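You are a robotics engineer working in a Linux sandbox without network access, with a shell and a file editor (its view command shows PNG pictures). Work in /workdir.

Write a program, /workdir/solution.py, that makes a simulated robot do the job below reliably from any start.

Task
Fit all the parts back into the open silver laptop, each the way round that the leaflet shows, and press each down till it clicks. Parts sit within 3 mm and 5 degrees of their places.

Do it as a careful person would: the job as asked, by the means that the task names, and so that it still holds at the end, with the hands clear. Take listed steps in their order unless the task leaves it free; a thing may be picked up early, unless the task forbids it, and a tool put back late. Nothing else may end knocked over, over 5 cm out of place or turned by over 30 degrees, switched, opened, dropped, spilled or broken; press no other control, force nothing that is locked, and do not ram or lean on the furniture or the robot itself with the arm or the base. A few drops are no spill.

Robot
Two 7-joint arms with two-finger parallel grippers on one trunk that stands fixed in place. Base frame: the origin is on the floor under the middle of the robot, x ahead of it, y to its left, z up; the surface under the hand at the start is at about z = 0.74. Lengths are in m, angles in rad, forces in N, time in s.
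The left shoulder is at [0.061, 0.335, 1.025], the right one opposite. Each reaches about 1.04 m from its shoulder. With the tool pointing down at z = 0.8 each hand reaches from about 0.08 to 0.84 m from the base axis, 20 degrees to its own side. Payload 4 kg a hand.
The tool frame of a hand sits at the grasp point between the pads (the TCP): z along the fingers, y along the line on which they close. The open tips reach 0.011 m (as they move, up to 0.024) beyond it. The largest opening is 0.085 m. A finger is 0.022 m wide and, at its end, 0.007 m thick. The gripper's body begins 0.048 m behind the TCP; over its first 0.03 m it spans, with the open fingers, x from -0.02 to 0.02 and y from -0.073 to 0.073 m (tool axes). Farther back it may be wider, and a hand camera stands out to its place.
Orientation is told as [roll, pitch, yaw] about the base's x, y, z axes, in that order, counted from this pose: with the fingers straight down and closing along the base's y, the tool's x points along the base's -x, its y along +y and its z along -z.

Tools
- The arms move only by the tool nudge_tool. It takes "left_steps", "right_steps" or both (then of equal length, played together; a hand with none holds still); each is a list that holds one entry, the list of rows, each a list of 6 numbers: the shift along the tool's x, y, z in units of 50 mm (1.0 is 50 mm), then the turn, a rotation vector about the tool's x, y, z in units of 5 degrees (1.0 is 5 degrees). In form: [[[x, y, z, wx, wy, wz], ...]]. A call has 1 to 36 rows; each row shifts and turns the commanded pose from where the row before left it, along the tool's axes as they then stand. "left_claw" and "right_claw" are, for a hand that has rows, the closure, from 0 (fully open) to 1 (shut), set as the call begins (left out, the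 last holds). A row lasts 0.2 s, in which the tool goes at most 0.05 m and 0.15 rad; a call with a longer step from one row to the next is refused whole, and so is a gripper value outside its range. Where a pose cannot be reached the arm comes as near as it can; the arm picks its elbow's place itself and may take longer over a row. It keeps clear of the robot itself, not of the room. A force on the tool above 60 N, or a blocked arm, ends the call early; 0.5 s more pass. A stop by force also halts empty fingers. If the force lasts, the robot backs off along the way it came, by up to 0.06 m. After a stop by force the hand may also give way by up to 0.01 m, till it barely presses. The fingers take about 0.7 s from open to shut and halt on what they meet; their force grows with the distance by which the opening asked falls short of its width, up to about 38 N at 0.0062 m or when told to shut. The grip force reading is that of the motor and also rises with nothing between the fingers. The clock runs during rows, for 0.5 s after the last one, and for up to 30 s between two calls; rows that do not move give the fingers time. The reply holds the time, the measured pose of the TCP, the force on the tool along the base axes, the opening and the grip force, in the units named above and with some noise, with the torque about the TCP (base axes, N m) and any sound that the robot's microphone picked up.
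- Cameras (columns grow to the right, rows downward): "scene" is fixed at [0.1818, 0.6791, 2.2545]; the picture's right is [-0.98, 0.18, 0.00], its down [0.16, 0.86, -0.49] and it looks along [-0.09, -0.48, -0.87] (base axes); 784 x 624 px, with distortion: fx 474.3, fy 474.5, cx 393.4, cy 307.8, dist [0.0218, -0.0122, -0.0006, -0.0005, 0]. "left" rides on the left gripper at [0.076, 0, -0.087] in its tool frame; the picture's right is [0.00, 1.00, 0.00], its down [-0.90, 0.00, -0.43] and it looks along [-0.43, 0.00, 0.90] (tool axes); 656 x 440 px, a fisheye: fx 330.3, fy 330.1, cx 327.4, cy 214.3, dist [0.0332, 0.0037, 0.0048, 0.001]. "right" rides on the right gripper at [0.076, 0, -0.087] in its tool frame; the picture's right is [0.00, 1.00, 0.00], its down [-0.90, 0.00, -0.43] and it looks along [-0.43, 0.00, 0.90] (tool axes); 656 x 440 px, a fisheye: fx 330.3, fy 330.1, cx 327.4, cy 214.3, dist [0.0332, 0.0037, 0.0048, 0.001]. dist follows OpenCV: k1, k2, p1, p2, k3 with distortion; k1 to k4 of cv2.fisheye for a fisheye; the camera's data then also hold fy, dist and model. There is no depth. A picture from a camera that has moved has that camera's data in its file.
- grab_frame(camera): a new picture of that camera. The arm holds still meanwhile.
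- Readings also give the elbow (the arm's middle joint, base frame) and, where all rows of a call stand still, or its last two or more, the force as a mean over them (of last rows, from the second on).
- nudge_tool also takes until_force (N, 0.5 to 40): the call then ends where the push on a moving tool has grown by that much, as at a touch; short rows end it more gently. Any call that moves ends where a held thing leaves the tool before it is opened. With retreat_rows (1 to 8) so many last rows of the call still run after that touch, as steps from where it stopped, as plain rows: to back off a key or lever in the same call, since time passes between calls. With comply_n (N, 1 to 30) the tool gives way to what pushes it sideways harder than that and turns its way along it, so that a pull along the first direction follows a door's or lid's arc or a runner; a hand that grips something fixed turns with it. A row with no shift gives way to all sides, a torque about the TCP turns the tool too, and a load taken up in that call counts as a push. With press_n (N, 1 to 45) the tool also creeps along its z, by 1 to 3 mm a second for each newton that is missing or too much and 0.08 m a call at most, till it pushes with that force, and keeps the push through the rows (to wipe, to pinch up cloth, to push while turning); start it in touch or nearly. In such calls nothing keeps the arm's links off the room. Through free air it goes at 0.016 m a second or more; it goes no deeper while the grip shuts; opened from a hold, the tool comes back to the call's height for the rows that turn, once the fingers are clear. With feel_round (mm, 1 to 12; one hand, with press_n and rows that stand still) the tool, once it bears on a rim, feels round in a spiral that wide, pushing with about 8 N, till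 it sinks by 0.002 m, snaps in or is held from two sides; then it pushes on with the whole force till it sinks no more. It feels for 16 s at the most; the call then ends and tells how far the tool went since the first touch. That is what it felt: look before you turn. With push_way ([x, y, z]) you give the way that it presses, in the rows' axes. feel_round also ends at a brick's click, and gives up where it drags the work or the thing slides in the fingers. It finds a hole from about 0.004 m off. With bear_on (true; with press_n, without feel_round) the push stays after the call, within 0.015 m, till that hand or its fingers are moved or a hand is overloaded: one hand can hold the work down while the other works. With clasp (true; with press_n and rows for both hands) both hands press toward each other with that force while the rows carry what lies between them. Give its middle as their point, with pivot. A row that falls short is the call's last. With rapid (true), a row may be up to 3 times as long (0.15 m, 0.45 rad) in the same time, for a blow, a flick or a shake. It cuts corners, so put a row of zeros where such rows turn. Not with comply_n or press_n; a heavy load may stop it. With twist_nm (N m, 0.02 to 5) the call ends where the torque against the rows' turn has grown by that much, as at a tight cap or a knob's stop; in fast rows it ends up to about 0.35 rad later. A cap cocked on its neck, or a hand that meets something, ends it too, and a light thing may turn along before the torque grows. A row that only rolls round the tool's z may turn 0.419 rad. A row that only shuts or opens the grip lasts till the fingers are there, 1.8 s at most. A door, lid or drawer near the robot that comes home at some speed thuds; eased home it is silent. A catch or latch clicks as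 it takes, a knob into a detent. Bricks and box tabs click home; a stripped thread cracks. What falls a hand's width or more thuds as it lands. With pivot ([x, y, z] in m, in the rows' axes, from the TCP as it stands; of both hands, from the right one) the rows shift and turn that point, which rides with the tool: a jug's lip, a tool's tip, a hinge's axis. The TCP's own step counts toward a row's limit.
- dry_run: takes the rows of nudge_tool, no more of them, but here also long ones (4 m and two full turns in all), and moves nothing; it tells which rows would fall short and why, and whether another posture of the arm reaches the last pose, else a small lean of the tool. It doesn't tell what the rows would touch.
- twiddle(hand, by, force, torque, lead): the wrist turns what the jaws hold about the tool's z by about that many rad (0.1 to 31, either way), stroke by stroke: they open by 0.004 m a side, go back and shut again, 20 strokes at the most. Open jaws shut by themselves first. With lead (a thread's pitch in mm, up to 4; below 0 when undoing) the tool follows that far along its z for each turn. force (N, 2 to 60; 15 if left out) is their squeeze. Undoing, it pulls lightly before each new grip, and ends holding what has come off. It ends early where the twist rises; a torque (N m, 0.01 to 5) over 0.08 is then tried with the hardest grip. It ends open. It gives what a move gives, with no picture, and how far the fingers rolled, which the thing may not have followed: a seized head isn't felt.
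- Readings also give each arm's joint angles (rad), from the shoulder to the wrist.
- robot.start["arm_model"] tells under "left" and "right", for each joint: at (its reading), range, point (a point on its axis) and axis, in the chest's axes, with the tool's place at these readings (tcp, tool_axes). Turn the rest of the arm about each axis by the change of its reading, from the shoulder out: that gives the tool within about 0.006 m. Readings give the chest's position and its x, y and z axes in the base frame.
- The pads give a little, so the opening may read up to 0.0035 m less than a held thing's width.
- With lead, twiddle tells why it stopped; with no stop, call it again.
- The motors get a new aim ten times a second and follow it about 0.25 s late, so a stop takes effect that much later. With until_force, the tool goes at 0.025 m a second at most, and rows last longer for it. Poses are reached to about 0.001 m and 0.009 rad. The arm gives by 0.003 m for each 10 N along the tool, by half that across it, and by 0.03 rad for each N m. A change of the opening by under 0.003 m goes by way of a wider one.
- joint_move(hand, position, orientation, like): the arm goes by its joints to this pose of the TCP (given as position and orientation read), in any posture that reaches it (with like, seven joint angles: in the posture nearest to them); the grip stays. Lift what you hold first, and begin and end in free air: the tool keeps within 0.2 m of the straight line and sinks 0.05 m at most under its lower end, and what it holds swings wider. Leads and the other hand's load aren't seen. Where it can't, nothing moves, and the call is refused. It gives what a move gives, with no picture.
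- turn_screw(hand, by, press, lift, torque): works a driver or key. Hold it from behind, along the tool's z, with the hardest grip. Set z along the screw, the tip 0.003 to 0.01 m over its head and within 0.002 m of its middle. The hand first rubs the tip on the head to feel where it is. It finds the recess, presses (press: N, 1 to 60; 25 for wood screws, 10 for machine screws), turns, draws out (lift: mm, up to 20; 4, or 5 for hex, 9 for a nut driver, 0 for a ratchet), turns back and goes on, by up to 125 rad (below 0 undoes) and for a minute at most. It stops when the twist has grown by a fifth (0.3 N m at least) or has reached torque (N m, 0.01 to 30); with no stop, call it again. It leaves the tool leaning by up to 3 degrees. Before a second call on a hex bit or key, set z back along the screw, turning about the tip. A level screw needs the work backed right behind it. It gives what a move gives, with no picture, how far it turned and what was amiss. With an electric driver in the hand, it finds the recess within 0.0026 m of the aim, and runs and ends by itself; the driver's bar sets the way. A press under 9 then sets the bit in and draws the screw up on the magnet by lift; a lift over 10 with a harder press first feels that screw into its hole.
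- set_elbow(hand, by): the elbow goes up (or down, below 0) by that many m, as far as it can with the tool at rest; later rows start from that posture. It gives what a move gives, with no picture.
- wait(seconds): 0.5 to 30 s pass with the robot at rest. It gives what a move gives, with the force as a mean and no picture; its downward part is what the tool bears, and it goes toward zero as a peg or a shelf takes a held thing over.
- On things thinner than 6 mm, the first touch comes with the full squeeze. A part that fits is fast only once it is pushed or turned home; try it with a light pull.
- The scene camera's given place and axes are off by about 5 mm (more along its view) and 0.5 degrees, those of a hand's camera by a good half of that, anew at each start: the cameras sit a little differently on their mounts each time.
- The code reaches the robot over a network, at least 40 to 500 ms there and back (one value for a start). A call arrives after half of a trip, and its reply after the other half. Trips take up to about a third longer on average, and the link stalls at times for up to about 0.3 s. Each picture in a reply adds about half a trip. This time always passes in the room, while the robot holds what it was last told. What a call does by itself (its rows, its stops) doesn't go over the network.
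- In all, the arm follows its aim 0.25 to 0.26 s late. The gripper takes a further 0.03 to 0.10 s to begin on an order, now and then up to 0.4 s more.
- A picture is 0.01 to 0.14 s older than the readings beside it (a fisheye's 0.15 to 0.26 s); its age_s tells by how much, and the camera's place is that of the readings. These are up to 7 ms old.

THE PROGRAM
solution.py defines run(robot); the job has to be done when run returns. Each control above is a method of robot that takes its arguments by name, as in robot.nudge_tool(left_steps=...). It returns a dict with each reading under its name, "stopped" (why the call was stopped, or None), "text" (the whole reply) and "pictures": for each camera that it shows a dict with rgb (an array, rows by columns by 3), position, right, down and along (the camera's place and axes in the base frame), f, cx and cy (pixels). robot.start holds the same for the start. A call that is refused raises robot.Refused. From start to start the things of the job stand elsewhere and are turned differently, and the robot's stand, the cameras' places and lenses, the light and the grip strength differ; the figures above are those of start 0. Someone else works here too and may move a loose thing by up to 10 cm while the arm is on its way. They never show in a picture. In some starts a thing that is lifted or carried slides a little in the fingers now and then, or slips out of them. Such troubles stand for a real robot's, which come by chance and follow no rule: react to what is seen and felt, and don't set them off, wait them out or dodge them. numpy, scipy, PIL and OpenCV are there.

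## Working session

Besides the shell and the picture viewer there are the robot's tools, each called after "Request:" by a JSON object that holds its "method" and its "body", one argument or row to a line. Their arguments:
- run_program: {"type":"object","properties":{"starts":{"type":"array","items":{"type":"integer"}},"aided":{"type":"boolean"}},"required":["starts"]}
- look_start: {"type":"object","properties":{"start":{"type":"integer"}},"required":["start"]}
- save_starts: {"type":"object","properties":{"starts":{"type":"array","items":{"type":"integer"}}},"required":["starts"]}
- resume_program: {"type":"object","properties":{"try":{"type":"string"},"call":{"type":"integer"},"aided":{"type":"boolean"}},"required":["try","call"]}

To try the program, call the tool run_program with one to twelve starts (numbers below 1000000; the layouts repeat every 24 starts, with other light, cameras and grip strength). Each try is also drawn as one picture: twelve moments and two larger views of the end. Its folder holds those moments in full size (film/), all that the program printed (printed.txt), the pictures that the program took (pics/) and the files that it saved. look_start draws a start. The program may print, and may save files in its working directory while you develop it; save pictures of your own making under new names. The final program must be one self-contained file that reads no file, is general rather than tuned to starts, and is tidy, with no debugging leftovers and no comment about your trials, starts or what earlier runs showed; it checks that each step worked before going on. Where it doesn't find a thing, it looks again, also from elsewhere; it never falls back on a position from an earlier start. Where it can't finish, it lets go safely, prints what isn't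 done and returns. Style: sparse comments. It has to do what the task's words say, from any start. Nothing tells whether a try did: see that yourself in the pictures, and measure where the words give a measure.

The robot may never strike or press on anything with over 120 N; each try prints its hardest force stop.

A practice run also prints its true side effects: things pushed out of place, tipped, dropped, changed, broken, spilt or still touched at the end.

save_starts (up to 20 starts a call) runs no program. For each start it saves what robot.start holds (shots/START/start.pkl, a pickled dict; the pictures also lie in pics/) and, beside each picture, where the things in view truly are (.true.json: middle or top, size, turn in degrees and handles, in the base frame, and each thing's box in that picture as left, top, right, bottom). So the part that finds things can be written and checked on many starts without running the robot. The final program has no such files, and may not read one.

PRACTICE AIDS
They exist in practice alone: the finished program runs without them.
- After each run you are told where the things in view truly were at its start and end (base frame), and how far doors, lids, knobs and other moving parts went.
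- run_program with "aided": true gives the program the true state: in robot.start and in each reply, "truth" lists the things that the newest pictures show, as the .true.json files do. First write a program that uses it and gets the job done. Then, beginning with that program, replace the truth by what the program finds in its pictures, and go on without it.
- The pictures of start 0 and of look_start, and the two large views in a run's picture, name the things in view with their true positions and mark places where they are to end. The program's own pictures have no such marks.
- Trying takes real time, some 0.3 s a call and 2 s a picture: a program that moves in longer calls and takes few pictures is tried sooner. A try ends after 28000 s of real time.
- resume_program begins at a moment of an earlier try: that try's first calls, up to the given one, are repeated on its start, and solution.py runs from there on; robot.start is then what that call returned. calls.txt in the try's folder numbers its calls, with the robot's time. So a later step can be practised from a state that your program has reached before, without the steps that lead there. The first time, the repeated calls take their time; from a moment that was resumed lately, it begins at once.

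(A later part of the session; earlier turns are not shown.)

View /workdir/pics/a.png

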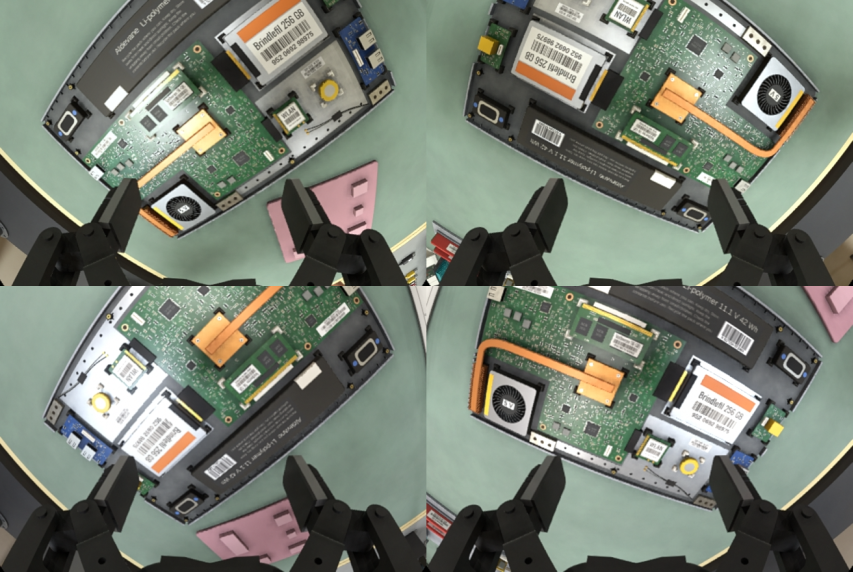

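Request:
{"method": "run_program", "body": {
  "starts": [123458,600000,600001,600003,600004,600005,600006,600007,600008,600009,600010,600011]
}}

```text
start 123458: the program ran to its end; ended at 465 s after 183 calls; force stops 0; side effects: none; picture: runs/048_start123458/film.png
truly, at the start (base frame, m): silver laptop middle [0.506, -0.139, 0.75], turned -1.0 degrees; blower fan middle [0.449, 0.117, 0.745], turned 39.0 degrees; copper heat pipe middle [0.689, 0.134, 0.744], turned -65.0 degrees; laptop ram board middle [0.49, -0.346, 0.756], turned -109.0 degrees; wifi module middle [0.577, -0.358, 0.756], turned -109.0 degrees; yellow clock cell middle [0.561, -0.403, 0.757], turned -109.0 degrees; slim disk middle [0.685, -0.329, 0.744], turned 123.0 degrees; blue port board middle [0.466, -0.423, 0.758], turned -109.0 degrees; charging board middle [0.545, -0.451, 0.76], turned -109.0 degrees; flat battery middle [0.89, 0.124, 0.745], turned 104.0 degrees; laptop speaker middle [0.431, 0.03, 0.745], turned -171.0 degrees; laptop speaker middle [0.513, 0.245, 0.745], turned -107.0 degrees; pink parts rest middle [0.515, -0.389, 0.747], turned -109.0 degrees; power module middle [0.543, 0.312, 0.766], turned -90.0 degrees; red ram stick middle [0.685, 0.308, 0.763], turned -90.0 degrees; finned heat sink middle [0.543, 0.39, 0.763], turned -90.0 degrees
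truly, at the end (base frame, m): silver laptop middle [0.506, -0.138, 0.75], turned -1.0 degrees; blower fan middle [0.393, -0.213, 0.756], turned -1.0 degrees; copper heat pipe middle [0.417, -0.189, 0.759], turned -1.0 degrees; laptop ram board middle [0.469, -0.112, 0.759], turned -2.0 degrees; wifi module middle [0.552, -0.201, 0.757], turned 0.0 degrees; yellow clock cell middle [0.598, -0.204, 0.756], turned -107.0 degrees; slim disk middle [0.587, -0.132, 0.756], turned -1.0 degrees; blue port board middle [0.653, -0.197, 0.758], turned -1.0 degrees; charging board middle [0.656, -0.121, 0.76], turned -1.0 degrees; flat battery middle [0.508, -0.059, 0.756], turned -1.0 degrees; laptop speaker middle [0.376, -0.05, 0.756], turned 179.0 degrees; cooler fan middle [0.523, 0.488, 0.753], turned -90.0 degrees; pink parts rest middle [0.515, -0.389, 0.747], turned -109.0 degrees; finned heat sink middle [0.543, 0.39, 0.763], turned -90.0 degrees; black video plug middle [0.625, -0.765, 0.745], turned -90.0 degrees
All parts have clicked home.

start 600000: the program ran to its end; ended at 572 s after 204 calls; force stops 0; side effects: none; picture: runs/048_start600000/film.png
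truly, at the start (base frame, m): silver laptop middle [0.71, -0.048, 0.75], turned -90.0 degrees; blower fan middle [0.895, 0.237, 0.745], turned 98.0 degrees; copper heat pipe middle [0.712, 0.215, 0.744], turned 16.0 degrees; laptop ram board middle [0.679, -0.3, 0.756], turned -92.0 degrees; wifi module middle [0.765, -0.284, 0.756], turned -92.0 degrees; yellow clock cell middle [0.764, -0.332, 0.757], turned -92.0 degrees; slim disk middle [0.523, -0.308, 0.744], turned -62.0 degrees; blue port board middle [0.678, -0.38, 0.758], turned -92.0 degrees; charging board middle [0.762, -0.382, 0.76], turned -92.0 degrees; flat battery middle [0.731, 0.337, 0.745], turned -1.0 degrees; laptop speaker middle [0.521, 0.056, 0.745], turned 164.0 degrees; laptop speaker middle [0.447, -0.001, 0.745], turned -51.0 degrees; power module middle [0.643, 0.412, 0.766], turned -90.0 degrees; black video plug middle [0.725, -0.665, 0.745], turned -90.0 degrees
truly, at the end (base frame, m): silver laptop middle [0.71, -0.048, 0.75], turned -90.0 degrees; blower fan middle [0.634, 0.064, 0.756], turned -90.0 degrees; copper heat pipe middle [0.658, 0.04, 0.759], turned -90.0 degrees; laptop ram board middle [0.736, -0.01, 0.759], turned -90.0 degrees; wifi module middle [0.648, -0.094, 0.757], turned -88.0 degrees; yellow clock cell middle [0.646, -0.14, 0.756], turned -91.0 degrees; slim disk middle [0.718, -0.128, 0.756], turned -90.0 degrees; blue port board middle [0.654, -0.195, 0.758], turned -90.0 degrees; charging board middle [0.73, -0.197, 0.76], turned -90.0 degrees; flat battery middle [0.789, -0.048, 0.756], turned -90.0 degrees; laptop speaker middle [0.796, -0.18, 0.756], turned 90.0 degrees; laptop speaker middle [0.795, 0.084, 0.756], turned 90.0 degrees; cooler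 fan middle [0.623, 0.588, 0.753], turned -90.0 degrees; finned heat sink middle [0.643, 0.49, 0.763], turned -90.0 degrees
All parts have clicked home.

start 600001: the program ran to its end; ended at 443 s after 174 calls; force stops 0; side effects: none; picture: runs/048_start600001/film.png
truly, at the start (base frame, m): silver laptop middle [0.521, 0.025, 0.75], turned -179.0 degrees; blower fan middle [0.443, 0.204, 0.745], turned 31.0 degrees; copper heat pipe middle [0.613, 0.259, 0.744], turned -90.0 degrees; laptop ram board middle [0.501, -0.242, 0.756], turned -113.0 degrees; wifi module middle [0.587, -0.259, 0.756], turned -113.0 degrees; yellow clock cell middle [0.568, -0.303, 0.757], turned -113.0 degrees; slim disk middle [0.724, -0.387, 0.744], turned 4.0 degrees; blue port board middle [0.471, -0.316, 0.758], turned -113.0 degrees; charging board middle [0.548, -0.349, 0.76], turned -113.0 degrees; flat battery middle [0.778, 0.268, 0.745], turned -91.0 degrees; laptop speaker middle [0.557, 0.395, 0.745], turned -84.0 degrees; laptop speaker middle [0.325, 0.227, 0.745], turned 4.0 degrees; pink parts rest middle [0.523, -0.286, 0.747], turned -113.0 degrees; power module middle [0.543, 0.462, 0.766], turned -90.0 degrees; red ram stick middle [0.685, 0.458, 0.763], turned -90.0 degrees; leaflet middle [0.872, -0.069, 0.873], turned -88.0 degrees
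truly, at the end (base frame, m): silver laptop middle [0.521, 0.025, 0.75], turned -179.0 degrees; blower fan middle [0.632, 0.103, 0.756], turned -179.0 degrees; copper heat pipe middle [0.609, 0.079, 0.759], turned -179.0 degrees; laptop ram board middle [0.56, 0.0, 0.759], turned -179.0 degrees; wifi module middle [0.474, 0.086, 0.757], turned -179.0 degrees; yellow clock cell middle [0.428, 0.087, 0.756], turned -113.0 degrees; slim disk middle [0.441, 0.016, 0.756], turned -179.0 degrees; blue port board middle [0.373, 0.078, 0.758], turned -179.0 degrees; charging board middle [0.373, 0.002, 0.76], turned -178.0 degrees; flat battery middle [0.523, -0.054, 0.756], turned -179.0 degrees; laptop speaker middle [0.391, -0.063, 0.756], turned 1.0 degrees; laptop speaker middle [0.655, -0.058, 0.756], turned -179.0 degrees; cooler fan middle [0.523, 0.638, 0.753], turned -90.0 degrees; finned heat sink middle [0.543, 0.54, 0.763], turned -90.0 degrees; power module middle [0.543, 0.462, 0.766], turned -90.0 degrees; processor middle [0.603, 0.65, 0.756], turned -90.0 degrees
All parts have clicked home.

start 600003: the program ran to its end; ended at 480 s after 188 calls; force stops 0; side effects: none; picture: runs/048_start600003/film.png
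truly, at the start (base frame, m): silver laptop middle [0.64, 0.031, 0.75], turned -91.0 degrees; blower fan middle [0.395, 0.318, 0.745], turned -42.0 degrees; copper heat pipe middle [0.625, 0.356, 0.744], turned -92.0 degrees; laptop ram board middle [0.536, -0.237, 0.756], turned -83.0 degrees; wifi module middle [0.62, -0.209, 0.756], turned -83.0 degrees; yellow clock cell middle [0.625, -0.256, 0.757], turned -83.0 degrees; slim disk middle [0.731, -0.3, 0.744], turned -82.0 degrees; blue port board middle [0.548, -0.316, 0.758], turned -83.0 degrees; charging board middle [0.631, -0.306, 0.76], turned -83.0 degrees; flat battery middle [0.823, 0.413, 0.745], turned 19.0 degrees; laptop speaker middle [0.455, 0.148, 0.745], turned -105.0 degrees; laptop speaker middle [0.39, 0.154, 0.745], turned -159.0 degrees; pink parts rest middle [0.578, -0.264, 0.747], turned -83.0 degrees; power module middle [0.543, 0.512, 0.766], turned -90.0 degrees; red ram stick middle [0.685, 0.508, 0.763], turned -90.0 degrees; leaflet middle [0.878, 0.037, 0.873], turned -89.0 degrees
truly, at the end (base frame, m): silver laptop middle [0.64, 0.031, 0.75], turned -91.0 degrees; blower fan middle [0.567, 0.145, 0.756], turned -91.0 degrees; copper heat pipe middle [0.59, 0.121, 0.759], turned -91.0 degrees; laptop ram board middle [0.667, 0.069, 0.759], turned -91.0 degrees; wifi module middle [0.577, -0.013, 0.757], turned -92.0 degrees; yellow clock cell middle [0.574, -0.059, 0.756], turned -84.0 degrees; slim disk middle [0.646, -0.049, 0.756], turned -91.0 degrees; blue port board middle [0.581, -0.114, 0.758], turned -91.0 degrees; charging board middle [0.657, -0.118, 0.76], turned -91.0 degrees; flat battery middle [0.719, 0.03, 0.756], turned -91.0 degrees; laptop speaker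 middle [0.729, 0.161, 0.756], turned 88.0 degrees; laptop speaker middle [0.723, -0.103, 0.756], turned 89.0 degrees; cooler fan middle [0.523, 0.688, 0.753], turned -90.0 degrees; finned heat sink middle [0.543, 0.59, 0.763], turned -90.0 degrees; power module middle [0.543, 0.512, 0.766], turned -90.0 degrees; processor middle [0.603, 0.7, 0.756], turned -90.0 degrees
All parts have clicked home.

start 600004: the program ran to its end; ended at 579 s after 218 calls; force stops 0; side effects: none; picture: runs/048_start600004/film.png
truly, at the start (base frame, m): silver laptop middle [0.641, 0.055, 0.75], turned -87.0 degrees; blower fan middle [0.412, -0.004, 0.745], turned -85.0 degrees; copper heat pipe middle [0.611, 0.405, 0.744], turned -75.0 degrees; laptop ram board middle [0.548, -0.219, 0.756], turned -116.0 degrees; wifi module middle [0.634, -0.241, 0.756], turned -116.0 degrees; yellow clock cell middle [0.613, -0.284, 0.757], turned -116.0 degrees; slim disk middle [0.759, -0.307, 0.744], turned -64.0 degrees; blue port board middle [0.515, -0.292, 0.758], turned -116.0 degrees; charging board middle [0.591, -0.329, 0.76], turned -116.0 degrees; flat battery middle [0.795, 0.42, 0.745], turned -40.0 degrees; laptop speaker middle [0.32, 0.374, 0.745], turned 131.0 degrees; laptop speaker middle [0.436, 0.258, 0.745], turned 45.0 degrees; pink parts rest middle [0.569, -0.265, 0.747], turned -116.0 degrees; power module middle [0.543, 0.562, 0.766], turned -90.0 degrees; red ram stick middle [0.685, 0.558, 0.763], turned -90.0 degrees
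truly, at the end (base frame, m): silver laptop middle [0.641, 0.055, 0.75], turned -87.0 degrees; blower fan middle [0.56, 0.164, 0.756], turned -87.0 degrees; copper heat pipe middle [0.585, 0.141, 0.759], turned -87.0 degrees; laptop ram board middle [0.665, 0.094, 0.759], turned -87.0 degrees; wifi module middle [0.581, 0.006, 0.757], turned -88.0 degrees; yellow clock cell middle [0.581, -0.04, 0.756], turned -117.0 degrees; slim disk middle [0.653, -0.024, 0.756], turned -87.0 degrees; blue port board middle [0.592, -0.094, 0.758], turned -88.0 degrees; charging board middle [0.668, -0.093, 0.76], turned -87.0 degrees; flat battery middle [0.72, 0.059, 0.756], turned -87.0 degrees; laptop speaker middle [0.733, -0.072, 0.756], turned 93.0 degrees; laptop speaker middle [0.721, 0.191, 0.756], turned -87.0 degrees; finned heat sink middle [0.543, 0.64, 0.763], turned -90.0 degrees; power module middle [0.543, 0.562, 0.766], turned -90.0 degrees; cooler fan middle [0.523, 0.738, 0.753], turned -90.0 degrees; processor middle [0.603, 0.75, 0.756], turned -90.0 degrees
wifi module: stopped in row 6 (right hand): the held thing left the tool; the commanded pose is now the measured one
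All parts have clicked home.

start 600005: the program ran to its end; ended at 486 s after 195 calls; force stops 0; side effects: none; picture: runs/048_start600005/film.png
truly, at the start (base frame, m): silver laptop middle [0.63, 0.04, 0.75], turned -86.0 degrees; blower fan middle [0.347, 0.236, 0.745], turned -71.0 degrees; copper heat pipe middle [0.648, 0.327, 0.744], turned -103.0 degrees; laptop ram board middle [0.531, -0.228, 0.756], turned -80.0 degrees; wifi module middle [0.612, -0.195, 0.756], turned -80.0 degrees; yellow clock cell middle [0.62, -0.243, 0.757], turned -80.0 degrees; slim disk middle [0.739, -0.315, 0.744], turned 34.0 degrees; blue port board middle [0.546, -0.306, 0.758], turned -80.0 degrees; charging board middle [0.629, -0.292, 0.76], turned -80.0 degrees; flat battery middle [0.866, 0.291, 0.745], turned 170.0 degrees; laptop speaker middle [0.367, 0.045, 0.745], turned -24.0 degrees; laptop speaker middle [0.433, 0.312, 0.745], turned 69.0 degrees; pink parts rest middle [0.574, -0.253, 0.747], turned -80.0 degrees; black video plug middle [0.625, -0.565, 0.745], turned -90.0 degrees
truly, at the end (base frame, m): silver laptop middle [0.629, 0.039, 0.75], turned -86.0 degrees; blower fan middle [0.546, 0.146, 0.756], turned -86.0 degrees; copper heat pipe middle [0.572, 0.124, 0.759], turned -87.0 degrees; laptop ram board middle [0.653, 0.079, 0.759], turned -86.0 degrees; wifi module middle [0.57, -0.011, 0.757], turned -87.0 degrees; yellow clock cell middle [0.571, -0.057, 0.756], turned -78.0 degrees; slim disk middle [0.642, -0.04, 0.756], turned -86.0 degrees; blue port board middle [0.583, -0.111, 0.758], turned -87.0 degrees; charging board middle [0.659, -0.108, 0.76], turned -86.0 degrees; flat battery middle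 [0.708, 0.044, 0.756], turned -86.0 degrees; laptop speaker middle [0.723, -0.087, 0.756], turned 94.0 degrees; laptop speaker middle [0.707, 0.176, 0.756], turned -87.0 degrees; cooler fan middle [0.523, 0.688, 0.753], turned -90.0 degrees; finned heat sink middle [0.543, 0.59, 0.763], turned -90.0 degrees; processor middle [0.603, 0.7, 0.756], turned -90.0 degrees; card rack middle [0.623, 0.612, 0.747], turned -90.0 degrees
All parts have clicked home.

start 600006: the program ran to its end; ended at 474 s after 194 calls; force stops 0; side effects: none; picture: runs/048_start600006/film.png
truly, at the start (base frame, m): silver laptop middle [0.635, 0.007, 0.75], turned -88.0 degrees; blower fan middle [0.448, 0.272, 0.745], turned -56.0 degrees; copper heat pipe middle [0.613, 0.319, 0.744], turned -66.0 degrees; laptop ram board middle [0.509, -0.273, 0.756], turned -84.0 degrees; wifi module middle [0.592, -0.245, 0.756], turned -84.0 degrees; yellow clock cell middle [0.598, -0.293, 0.757], turned -84.0 degrees; slim disk middle [0.717, -0.297, 0.744], turned 154.0 degrees; blue port board middle [0.52, -0.352, 0.758], turned -84.0 degrees; charging board middle [0.603, -0.343, 0.76], turned -84.0 degrees; flat battery middle [0.753, 0.315, 0.745], turned -90.0 degrees; laptop speaker middle [0.444, 0.065, 0.745], turned -59.0 degrees; laptop speaker middle [0.894, 0.238, 0.745], turned 170.0 degrees; pink parts rest middle [0.55, -0.3, 0.747], turned -84.0 degrees; power module middle [0.543, 0.512, 0.766], turned -90.0 degrees; red ram stick middle [0.685, 0.508, 0.763], turned -90.0 degrees
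truly, at the end (base frame, m): silver laptop middle [0.635, 0.007, 0.75], turned -88.0 degrees; blower fan middle [0.555, 0.116, 0.756], turned -88.0 degrees; copper heat pipe middle [0.58, 0.093, 0.759], turned -88.0 degrees; laptop ram board middle [0.66, 0.046, 0.759], turned -87.0 degrees; wifi module middle [0.575, -0.041, 0.757], turned -87.0 degrees; yellow clock cell middle [0.575, -0.087, 0.756], turned -85.0 degrees; slim disk middle [0.646, -0.073, 0.756], turned -88.0 degrees; blue port board middle [0.585, -0.142, 0.758], turned -88.0 degrees; charging board middle [0.661, -0.141, 0.76], turned -88.0 degrees; flat battery middle [0.714, 0.01, 0.756], turned -88.0 degrees; laptop speaker middle [0.726, -0.122, 0.756], turned 92.0 degrees; laptop speaker middle [0.716, 0.142, 0.756], turned -88.0 degrees; power module middle [0.543, 0.512, 0.766], turned -90.0 degrees; card rack middle [0.623, 0.612, 0.747], turned -90.0 degrees; black video plug middle [0.625, -0.565, 0.745], turned -90.0 degrees
All parts have clicked home.

start 600007: the program ran to its end; ended at 489 s after 201 calls; force stops 0; side effects: none; picture: runs/048_start600007/film.png
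truly, at the start (base frame, m): silver laptop middle [0.478, -0.028, 0.75], turned 12.0 degrees; blower fan middle [0.399, 0.23, 0.745], turned 93.0 degrees; copper heat pipe middle [0.644, 0.214, 0.744], turned -90.0 degrees; laptop ram board middle [0.471, -0.381, 0.756], turned -68.0 degrees; wifi module middle [0.543, -0.332, 0.756], turned -68.0 degrees; yellow clock cell middle [0.562, -0.376, 0.757], turned -68.0 degrees; slim disk middle [0.57, -0.23, 0.744], turned -16.0 degrees; blue port board middle [0.503, -0.454, 0.758], turned -68.0 degrees; charging board middle [0.581, -0.422, 0.76], turned -68.0 degrees; flat battery middle [0.787, 0.187, 0.745], turned -69.0 degrees; laptop speaker middle [0.531, 0.208, 0.745], turned 127.0 degrees; laptop speaker middle [0.577, 0.346, 0.745], turned 27.0 degrees; pink parts rest middle [0.518, -0.396, 0.747], turned -68.0 degrees; leaflet middle [0.789, -0.163, 0.873], turned -91.0 degrees
truly, at the end (base frame, m): silver laptop middle [0.478, -0.028, 0.75], turned 12.0 degrees; blower fan middle [0.384, -0.125, 0.756], turned 12.0 degrees; copper heat pipe middle [0.402, -0.097, 0.759], turned 12.0 degrees; laptop ram board middle [0.435, -0.01, 0.759], turned 12.0 degrees; wifi module middle [0.536, -0.079, 0.757], turned 12.0 degrees; yellow clock cell middle [0.581, -0.072, 0.756], turned -68.0 degrees; slim disk middle [0.555, -0.004, 0.756], turned 12.0 degrees; blue port board middle [0.633, -0.053, 0.758], turned 12.0 degrees; charging board middle [0.62, 0.022, 0.76], turned 12.0 degrees; flat battery middle [0.462, 0.05, 0.756], turned 12.0 degrees; laptop speaker middle [0.59, 0.083, 0.756], turned 12.0 degrees; laptop speaker middle [0.331, 0.029, 0.756], turned 12.0 degrees; cooler fan middle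 [0.523, 0.588, 0.753], turned -90.0 degrees; finned heat sink middle [0.543, 0.49, 0.763], turned -90.0 degrees; processor middle [0.603, 0.6, 0.756], turned -90.0 degrees; power module middle [0.543, 0.412, 0.766], turned -90.0 degrees
battery: stopped in row 7 (left hand): the held thing left the tool; the commanded pose is now the measured one
All parts have clicked home.

start 600008: the program ran to its end; ended at 454 s after 183 calls; force stops 0; side effects: none; picture: runs/048_start600008/film.png
truly, at the start (base frame, m): silver laptop middle [0.619, -0.073, 0.75], turned -89.0 degrees; blower fan middle [0.411, 0.026, 0.745], turned 130.0 degrees; copper heat pipe middle [0.666, 0.224, 0.744], turned -106.0 degrees; laptop ram board middle [0.451, -0.362, 0.756], turned -65.0 degrees; wifi module middle [0.521, -0.309, 0.756], turned -65.0 degrees; yellow clock cell middle [0.542, -0.352, 0.757], turned -65.0 degrees; slim disk middle [0.684, -0.375, 0.744], turned 9.0 degrees; blue port board middle [0.487, -0.433, 0.758], turned -65.0 degrees; charging board middle [0.563, -0.398, 0.76], turned -65.0 degrees; flat battery middle [0.865, 0.263, 0.745], turned -19.0 degrees; laptop speaker middle [0.548, 0.159, 0.745], turned -123.0 degrees; laptop speaker middle [0.337, 0.139, 0.745], turned 162.0 degrees; pink parts rest middle [0.499, -0.374, 0.747], turned -65.0 degrees; black video plug middle [0.625, -0.665, 0.745], turned -90.0 degrees; power module middle [0.543, 0.412, 0.766], turned -90.0 degrees
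truly, at the end (base frame, m): silver laptop middle [0.618, -0.073, 0.75], turned -89.0 degrees; blower fan middle [0.541, 0.038, 0.756], turned -89.0 degrees; copper heat pipe middle [0.565, 0.015, 0.759], turned -89.0 degrees; laptop ram board middle [0.644, -0.035, 0.759], turned -89.0 degrees; wifi module middle [0.557, -0.12, 0.757], turned -89.0 degrees; yellow clock cell middle [0.555, -0.166, 0.756], turned -65.0 degrees; slim disk middle [0.627, -0.153, 0.756], turned -89.0 degrees; blue port board middle [0.564, -0.221, 0.758], turned -89.0 degrees; charging board middle [0.64, -0.222, 0.76], turned -89.0 degrees; flat battery middle [0.697, -0.072, 0.756], turned -89.0 degrees; laptop speaker middle [0.703, 0.06, 0.756], turned 91.0 degrees; laptop speaker middle [0.706, -0.204, 0.756], turned -89.0 degrees; cooler fan middle [0.523, 0.588, 0.753], turned -90.0 degrees; finned heat sink middle [0.543, 0.49, 0.763], turned -90.0 degrees; processor middle [0.603, 0.6, 0.756], turned -90.0 degrees; power module middle [0.543, 0.412, 0.766], turned -90.0 degrees
All parts have clicked home.

start 600009: the program ran to its end; ended at 443 s after 182 calls; force stops 0; side effects: none; picture: runs/048_start600009/film.png
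truly, at the start (base frame, m): silver laptop middle [0.527, -0.04, 0.75], turned -167.0 degrees; blower fan middle [0.476, 0.322, 0.745], turned -164.0 degrees; copper heat pipe middle [0.637, 0.233, 0.744], turned -100.0 degrees; laptop ram board middle [0.42, -0.274, 0.756], turned -94.0 degrees; wifi module middle [0.507, -0.262, 0.756], turned -94.0 degrees; yellow clock cell middle [0.503, -0.31, 0.757], turned -94.0 degrees; slim disk middle [0.6, -0.273, 0.744], turned -64.0 degrees; blue port board middle [0.416, -0.354, 0.758], turned -94.0 degrees; charging board middle [0.5, -0.36, 0.76], turned -94.0 degrees; flat battery middle [0.808, 0.284, 0.745], turned -147.0 degrees; laptop speaker middle [0.5, 0.198, 0.745], turned -108.0 degrees; laptop speaker middle [0.403, 0.213, 0.745], turned 165.0 degrees; pink parts rest middle [0.455, -0.308, 0.747], turned -94.0 degrees; power module middle [0.543, 0.412, 0.766], turned -90.0 degrees
truly, at the end (base frame, m): silver laptop middle [0.527, -0.04, 0.75], turned -167.0 degrees; blower fan middle [0.619, 0.059, 0.756], turned -167.0 degrees; copper heat pipe middle [0.602, 0.03, 0.759], turned -167.0 degrees; laptop ram board middle [0.57, -0.057, 0.759], turned -167.0 degrees; wifi module middle [0.469, 0.01, 0.757], turned -167.0 degrees; slim disk middle [0.451, -0.066, 0.756], turned -167.0 degrees; blue port board middle [0.372, -0.018, 0.758], turned -167.0 degrees; charging board middle [0.387, -0.093, 0.76], turned -168.0 degrees; flat battery middle [0.545, -0.117, 0.756], turned -167.0 degrees; laptop speaker middle [0.675, -0.094, 0.756], turned -167.0 degrees; laptop speaker middle [0.418, -0.153, 0.756], turned -167.0 degrees; finned heat sink middle [0.543, 0.49, 0.763], turned -90.0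 degrees; processor middle [0.603, 0.6, 0.756], turned -90.0 degrees; power module middle [0.543, 0.412, 0.766], turned -90.0 degrees; black video plug middle [0.625, -0.665, 0.745], turned -90.0 degrees; card rack middle [0.623, 0.512, 0.747], turned -90.0 degrees
All parts have clicked home.

start 600010: the program ran to its end; ended at 538 s after 209 calls; force stops 0; side effects: none; picture: runs/048_start600010/film.png
truly, at the start (base frame, m): silver laptop middle [0.54, -0.031, 0.75], turned 171.0 degrees; blower fan middle [0.376, 0.208, 0.745], turned 15.0 degrees; copper heat pipe middle [0.577, 0.235, 0.744], turned 64.0 degrees; laptop ram board middle [0.57, -0.264, 0.756], turned -110.0 degrees; wifi module middle [0.657, -0.276, 0.756], turned -110.0 degrees; yellow clock cell middle [0.641, -0.321, 0.757], turned -110.0 degrees; slim disk middle [0.763, -0.248, 0.744], turned -5.0 degrees; blue port board middle [0.545, -0.339, 0.758], turned -110.0 degrees; charging board middle [0.624, -0.368, 0.76], turned -110.0 degrees; flat battery middle [0.708, 0.398, 0.745], turned 5.0 degrees; laptop speaker middle [0.456, 0.222, 0.745], turned 50.0 degrees; laptop speaker middle [0.703, 0.186, 0.745], turned -145.0 degrees; pink parts rest middle [0.595, -0.307, 0.747], turned -110.0 degrees; leaflet middle [0.893, 0.023, 0.873], turned -88.0 degrees
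truly, at the end (base frame, m): silver laptop middle [0.54, -0.031, 0.75], turned 172.0 degrees; blower fan middle [0.662, 0.028, 0.756], turned 172.0 degrees; copper heat pipe middle [0.635, 0.007, 0.759], turned 171.0 degrees; laptop ram board middle [0.574, -0.062, 0.759], turned 172.0 degrees; wifi module middle [0.504, 0.037, 0.757], turned 172.0 degrees; yellow clock cell middle [0.459, 0.046, 0.756], turned -111.0 degrees; slim disk middle [0.46, -0.027, 0.756], turned 172.0 degrees; blue port board middle [0.403, 0.046, 0.758], turned 171.0 degrees; charging board middle [0.39, -0.029, 0.76], turned 172.0 degrees; flat battery middle [0.529, -0.109, 0.756], turned 172.0 degrees; laptop speaker middle [0.658, -0.135, 0.756], turned -8.0 degrees; laptop speaker middle [0.397, -0.096, 0.756], turned 172.0 degrees; cooler fan middle [0.523, 0.688, 0.753], turned -90.0 degrees; finned heat sink middle [0.543, 0.59, 0.763], turned -90.0 degrees; power module middle [0.543, 0.512, 0.766], turned -90.0 degrees; processor middle [0.603, 0.7, 0.756], turned -90.0 degrees
port board: stopped in row 31 (right hand): the held thing left the tool; the commanded pose is now the measured one
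All parts have clicked home.

start 600011: the program ran to its end; ended at 468 s after 192 calls; force stops 0; side effects: none; picture: runs/048_start600011/film.png
truly, at the start (base frame, m): silver laptop middle [0.638, -0.025, 0.75], turned -90.0 degrees; blower fan middle [0.671, 0.243, 0.745], turned 22.0 degrees; copper heat pipe middle [0.334, 0.136, 0.744], turned -78.0 degrees; laptop ram board middle [0.483, -0.29, 0.756], turned -101.0 degrees; wifi module middle [0.571, -0.289, 0.756], turned -101.0 degrees; yellow clock cell middle [0.562, -0.336, 0.757], turned -101.0 degrees; slim disk middle [0.688, -0.345, 0.744], turned -123.0 degrees; blue port board middle [0.47, -0.369, 0.758], turned -101.0 degrees; charging board middle [0.552, -0.385, 0.76], turned -101.0 degrees; flat battery middle [0.822, 0.304, 0.745], turned -48.0 degrees; laptop speaker middle [0.425, 0.282, 0.745], turned 58.0 degrees; laptop speaker middle [0.493, 0.347, 0.745], turned 4.0 degrees; pink parts rest middle [0.514, -0.329, 0.747], turned -101.0 degrees; power module middle [0.543, 0.462, 0.766], turned -90.0 degrees; red ram stick middle [0.685, 0.458, 0.763], turned -90.0 degrees; finned heat sink middle [0.543, 0.54, 0.763], turned -90.0 degrees
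truly, at the end (base frame, m): silver laptop middle [0.637, -0.025, 0.75], turned -90.0 degrees; blower fan middle [0.561, 0.087, 0.756], turned -90.0 degrees; copper heat pipe middle [0.586, 0.064, 0.759], turned -90.0 degrees; laptop ram board middle [0.663, 0.013, 0.759], turned -89.0 degrees; wifi module middle [0.576, -0.071, 0.757], turned -91.0 degrees; yellow clock cell middle [0.574, -0.117, 0.756], turned -101.0 degrees; slim disk middle [0.646, -0.105, 0.756], turned -90.0 degrees; blue port board middle [0.582, -0.172, 0.758], turned -90.0 degrees; charging board middle [0.658, -0.174, 0.76], turned -89.0 degrees; flat battery middle [0.716, -0.024, 0.756], turned -90.0 degrees; laptop speaker middle [0.723, 0.108, 0.756], turned -90.0 degrees; laptop speaker middle [0.724, -0.156, 0.756], turned -89.0 degrees; cooler fan middle [0.523, 0.638, 0.753], turned -90.0 degrees; finned heat sink middle [0.543, 0.54, 0.763], turned -90.0 degrees; power module middle [0.543, 0.462, 0.766], turned -90.0 degrees; black video plug middle [0.625, -0.615, 0.745], turned -90.0 degrees
All parts have clicked home.
```

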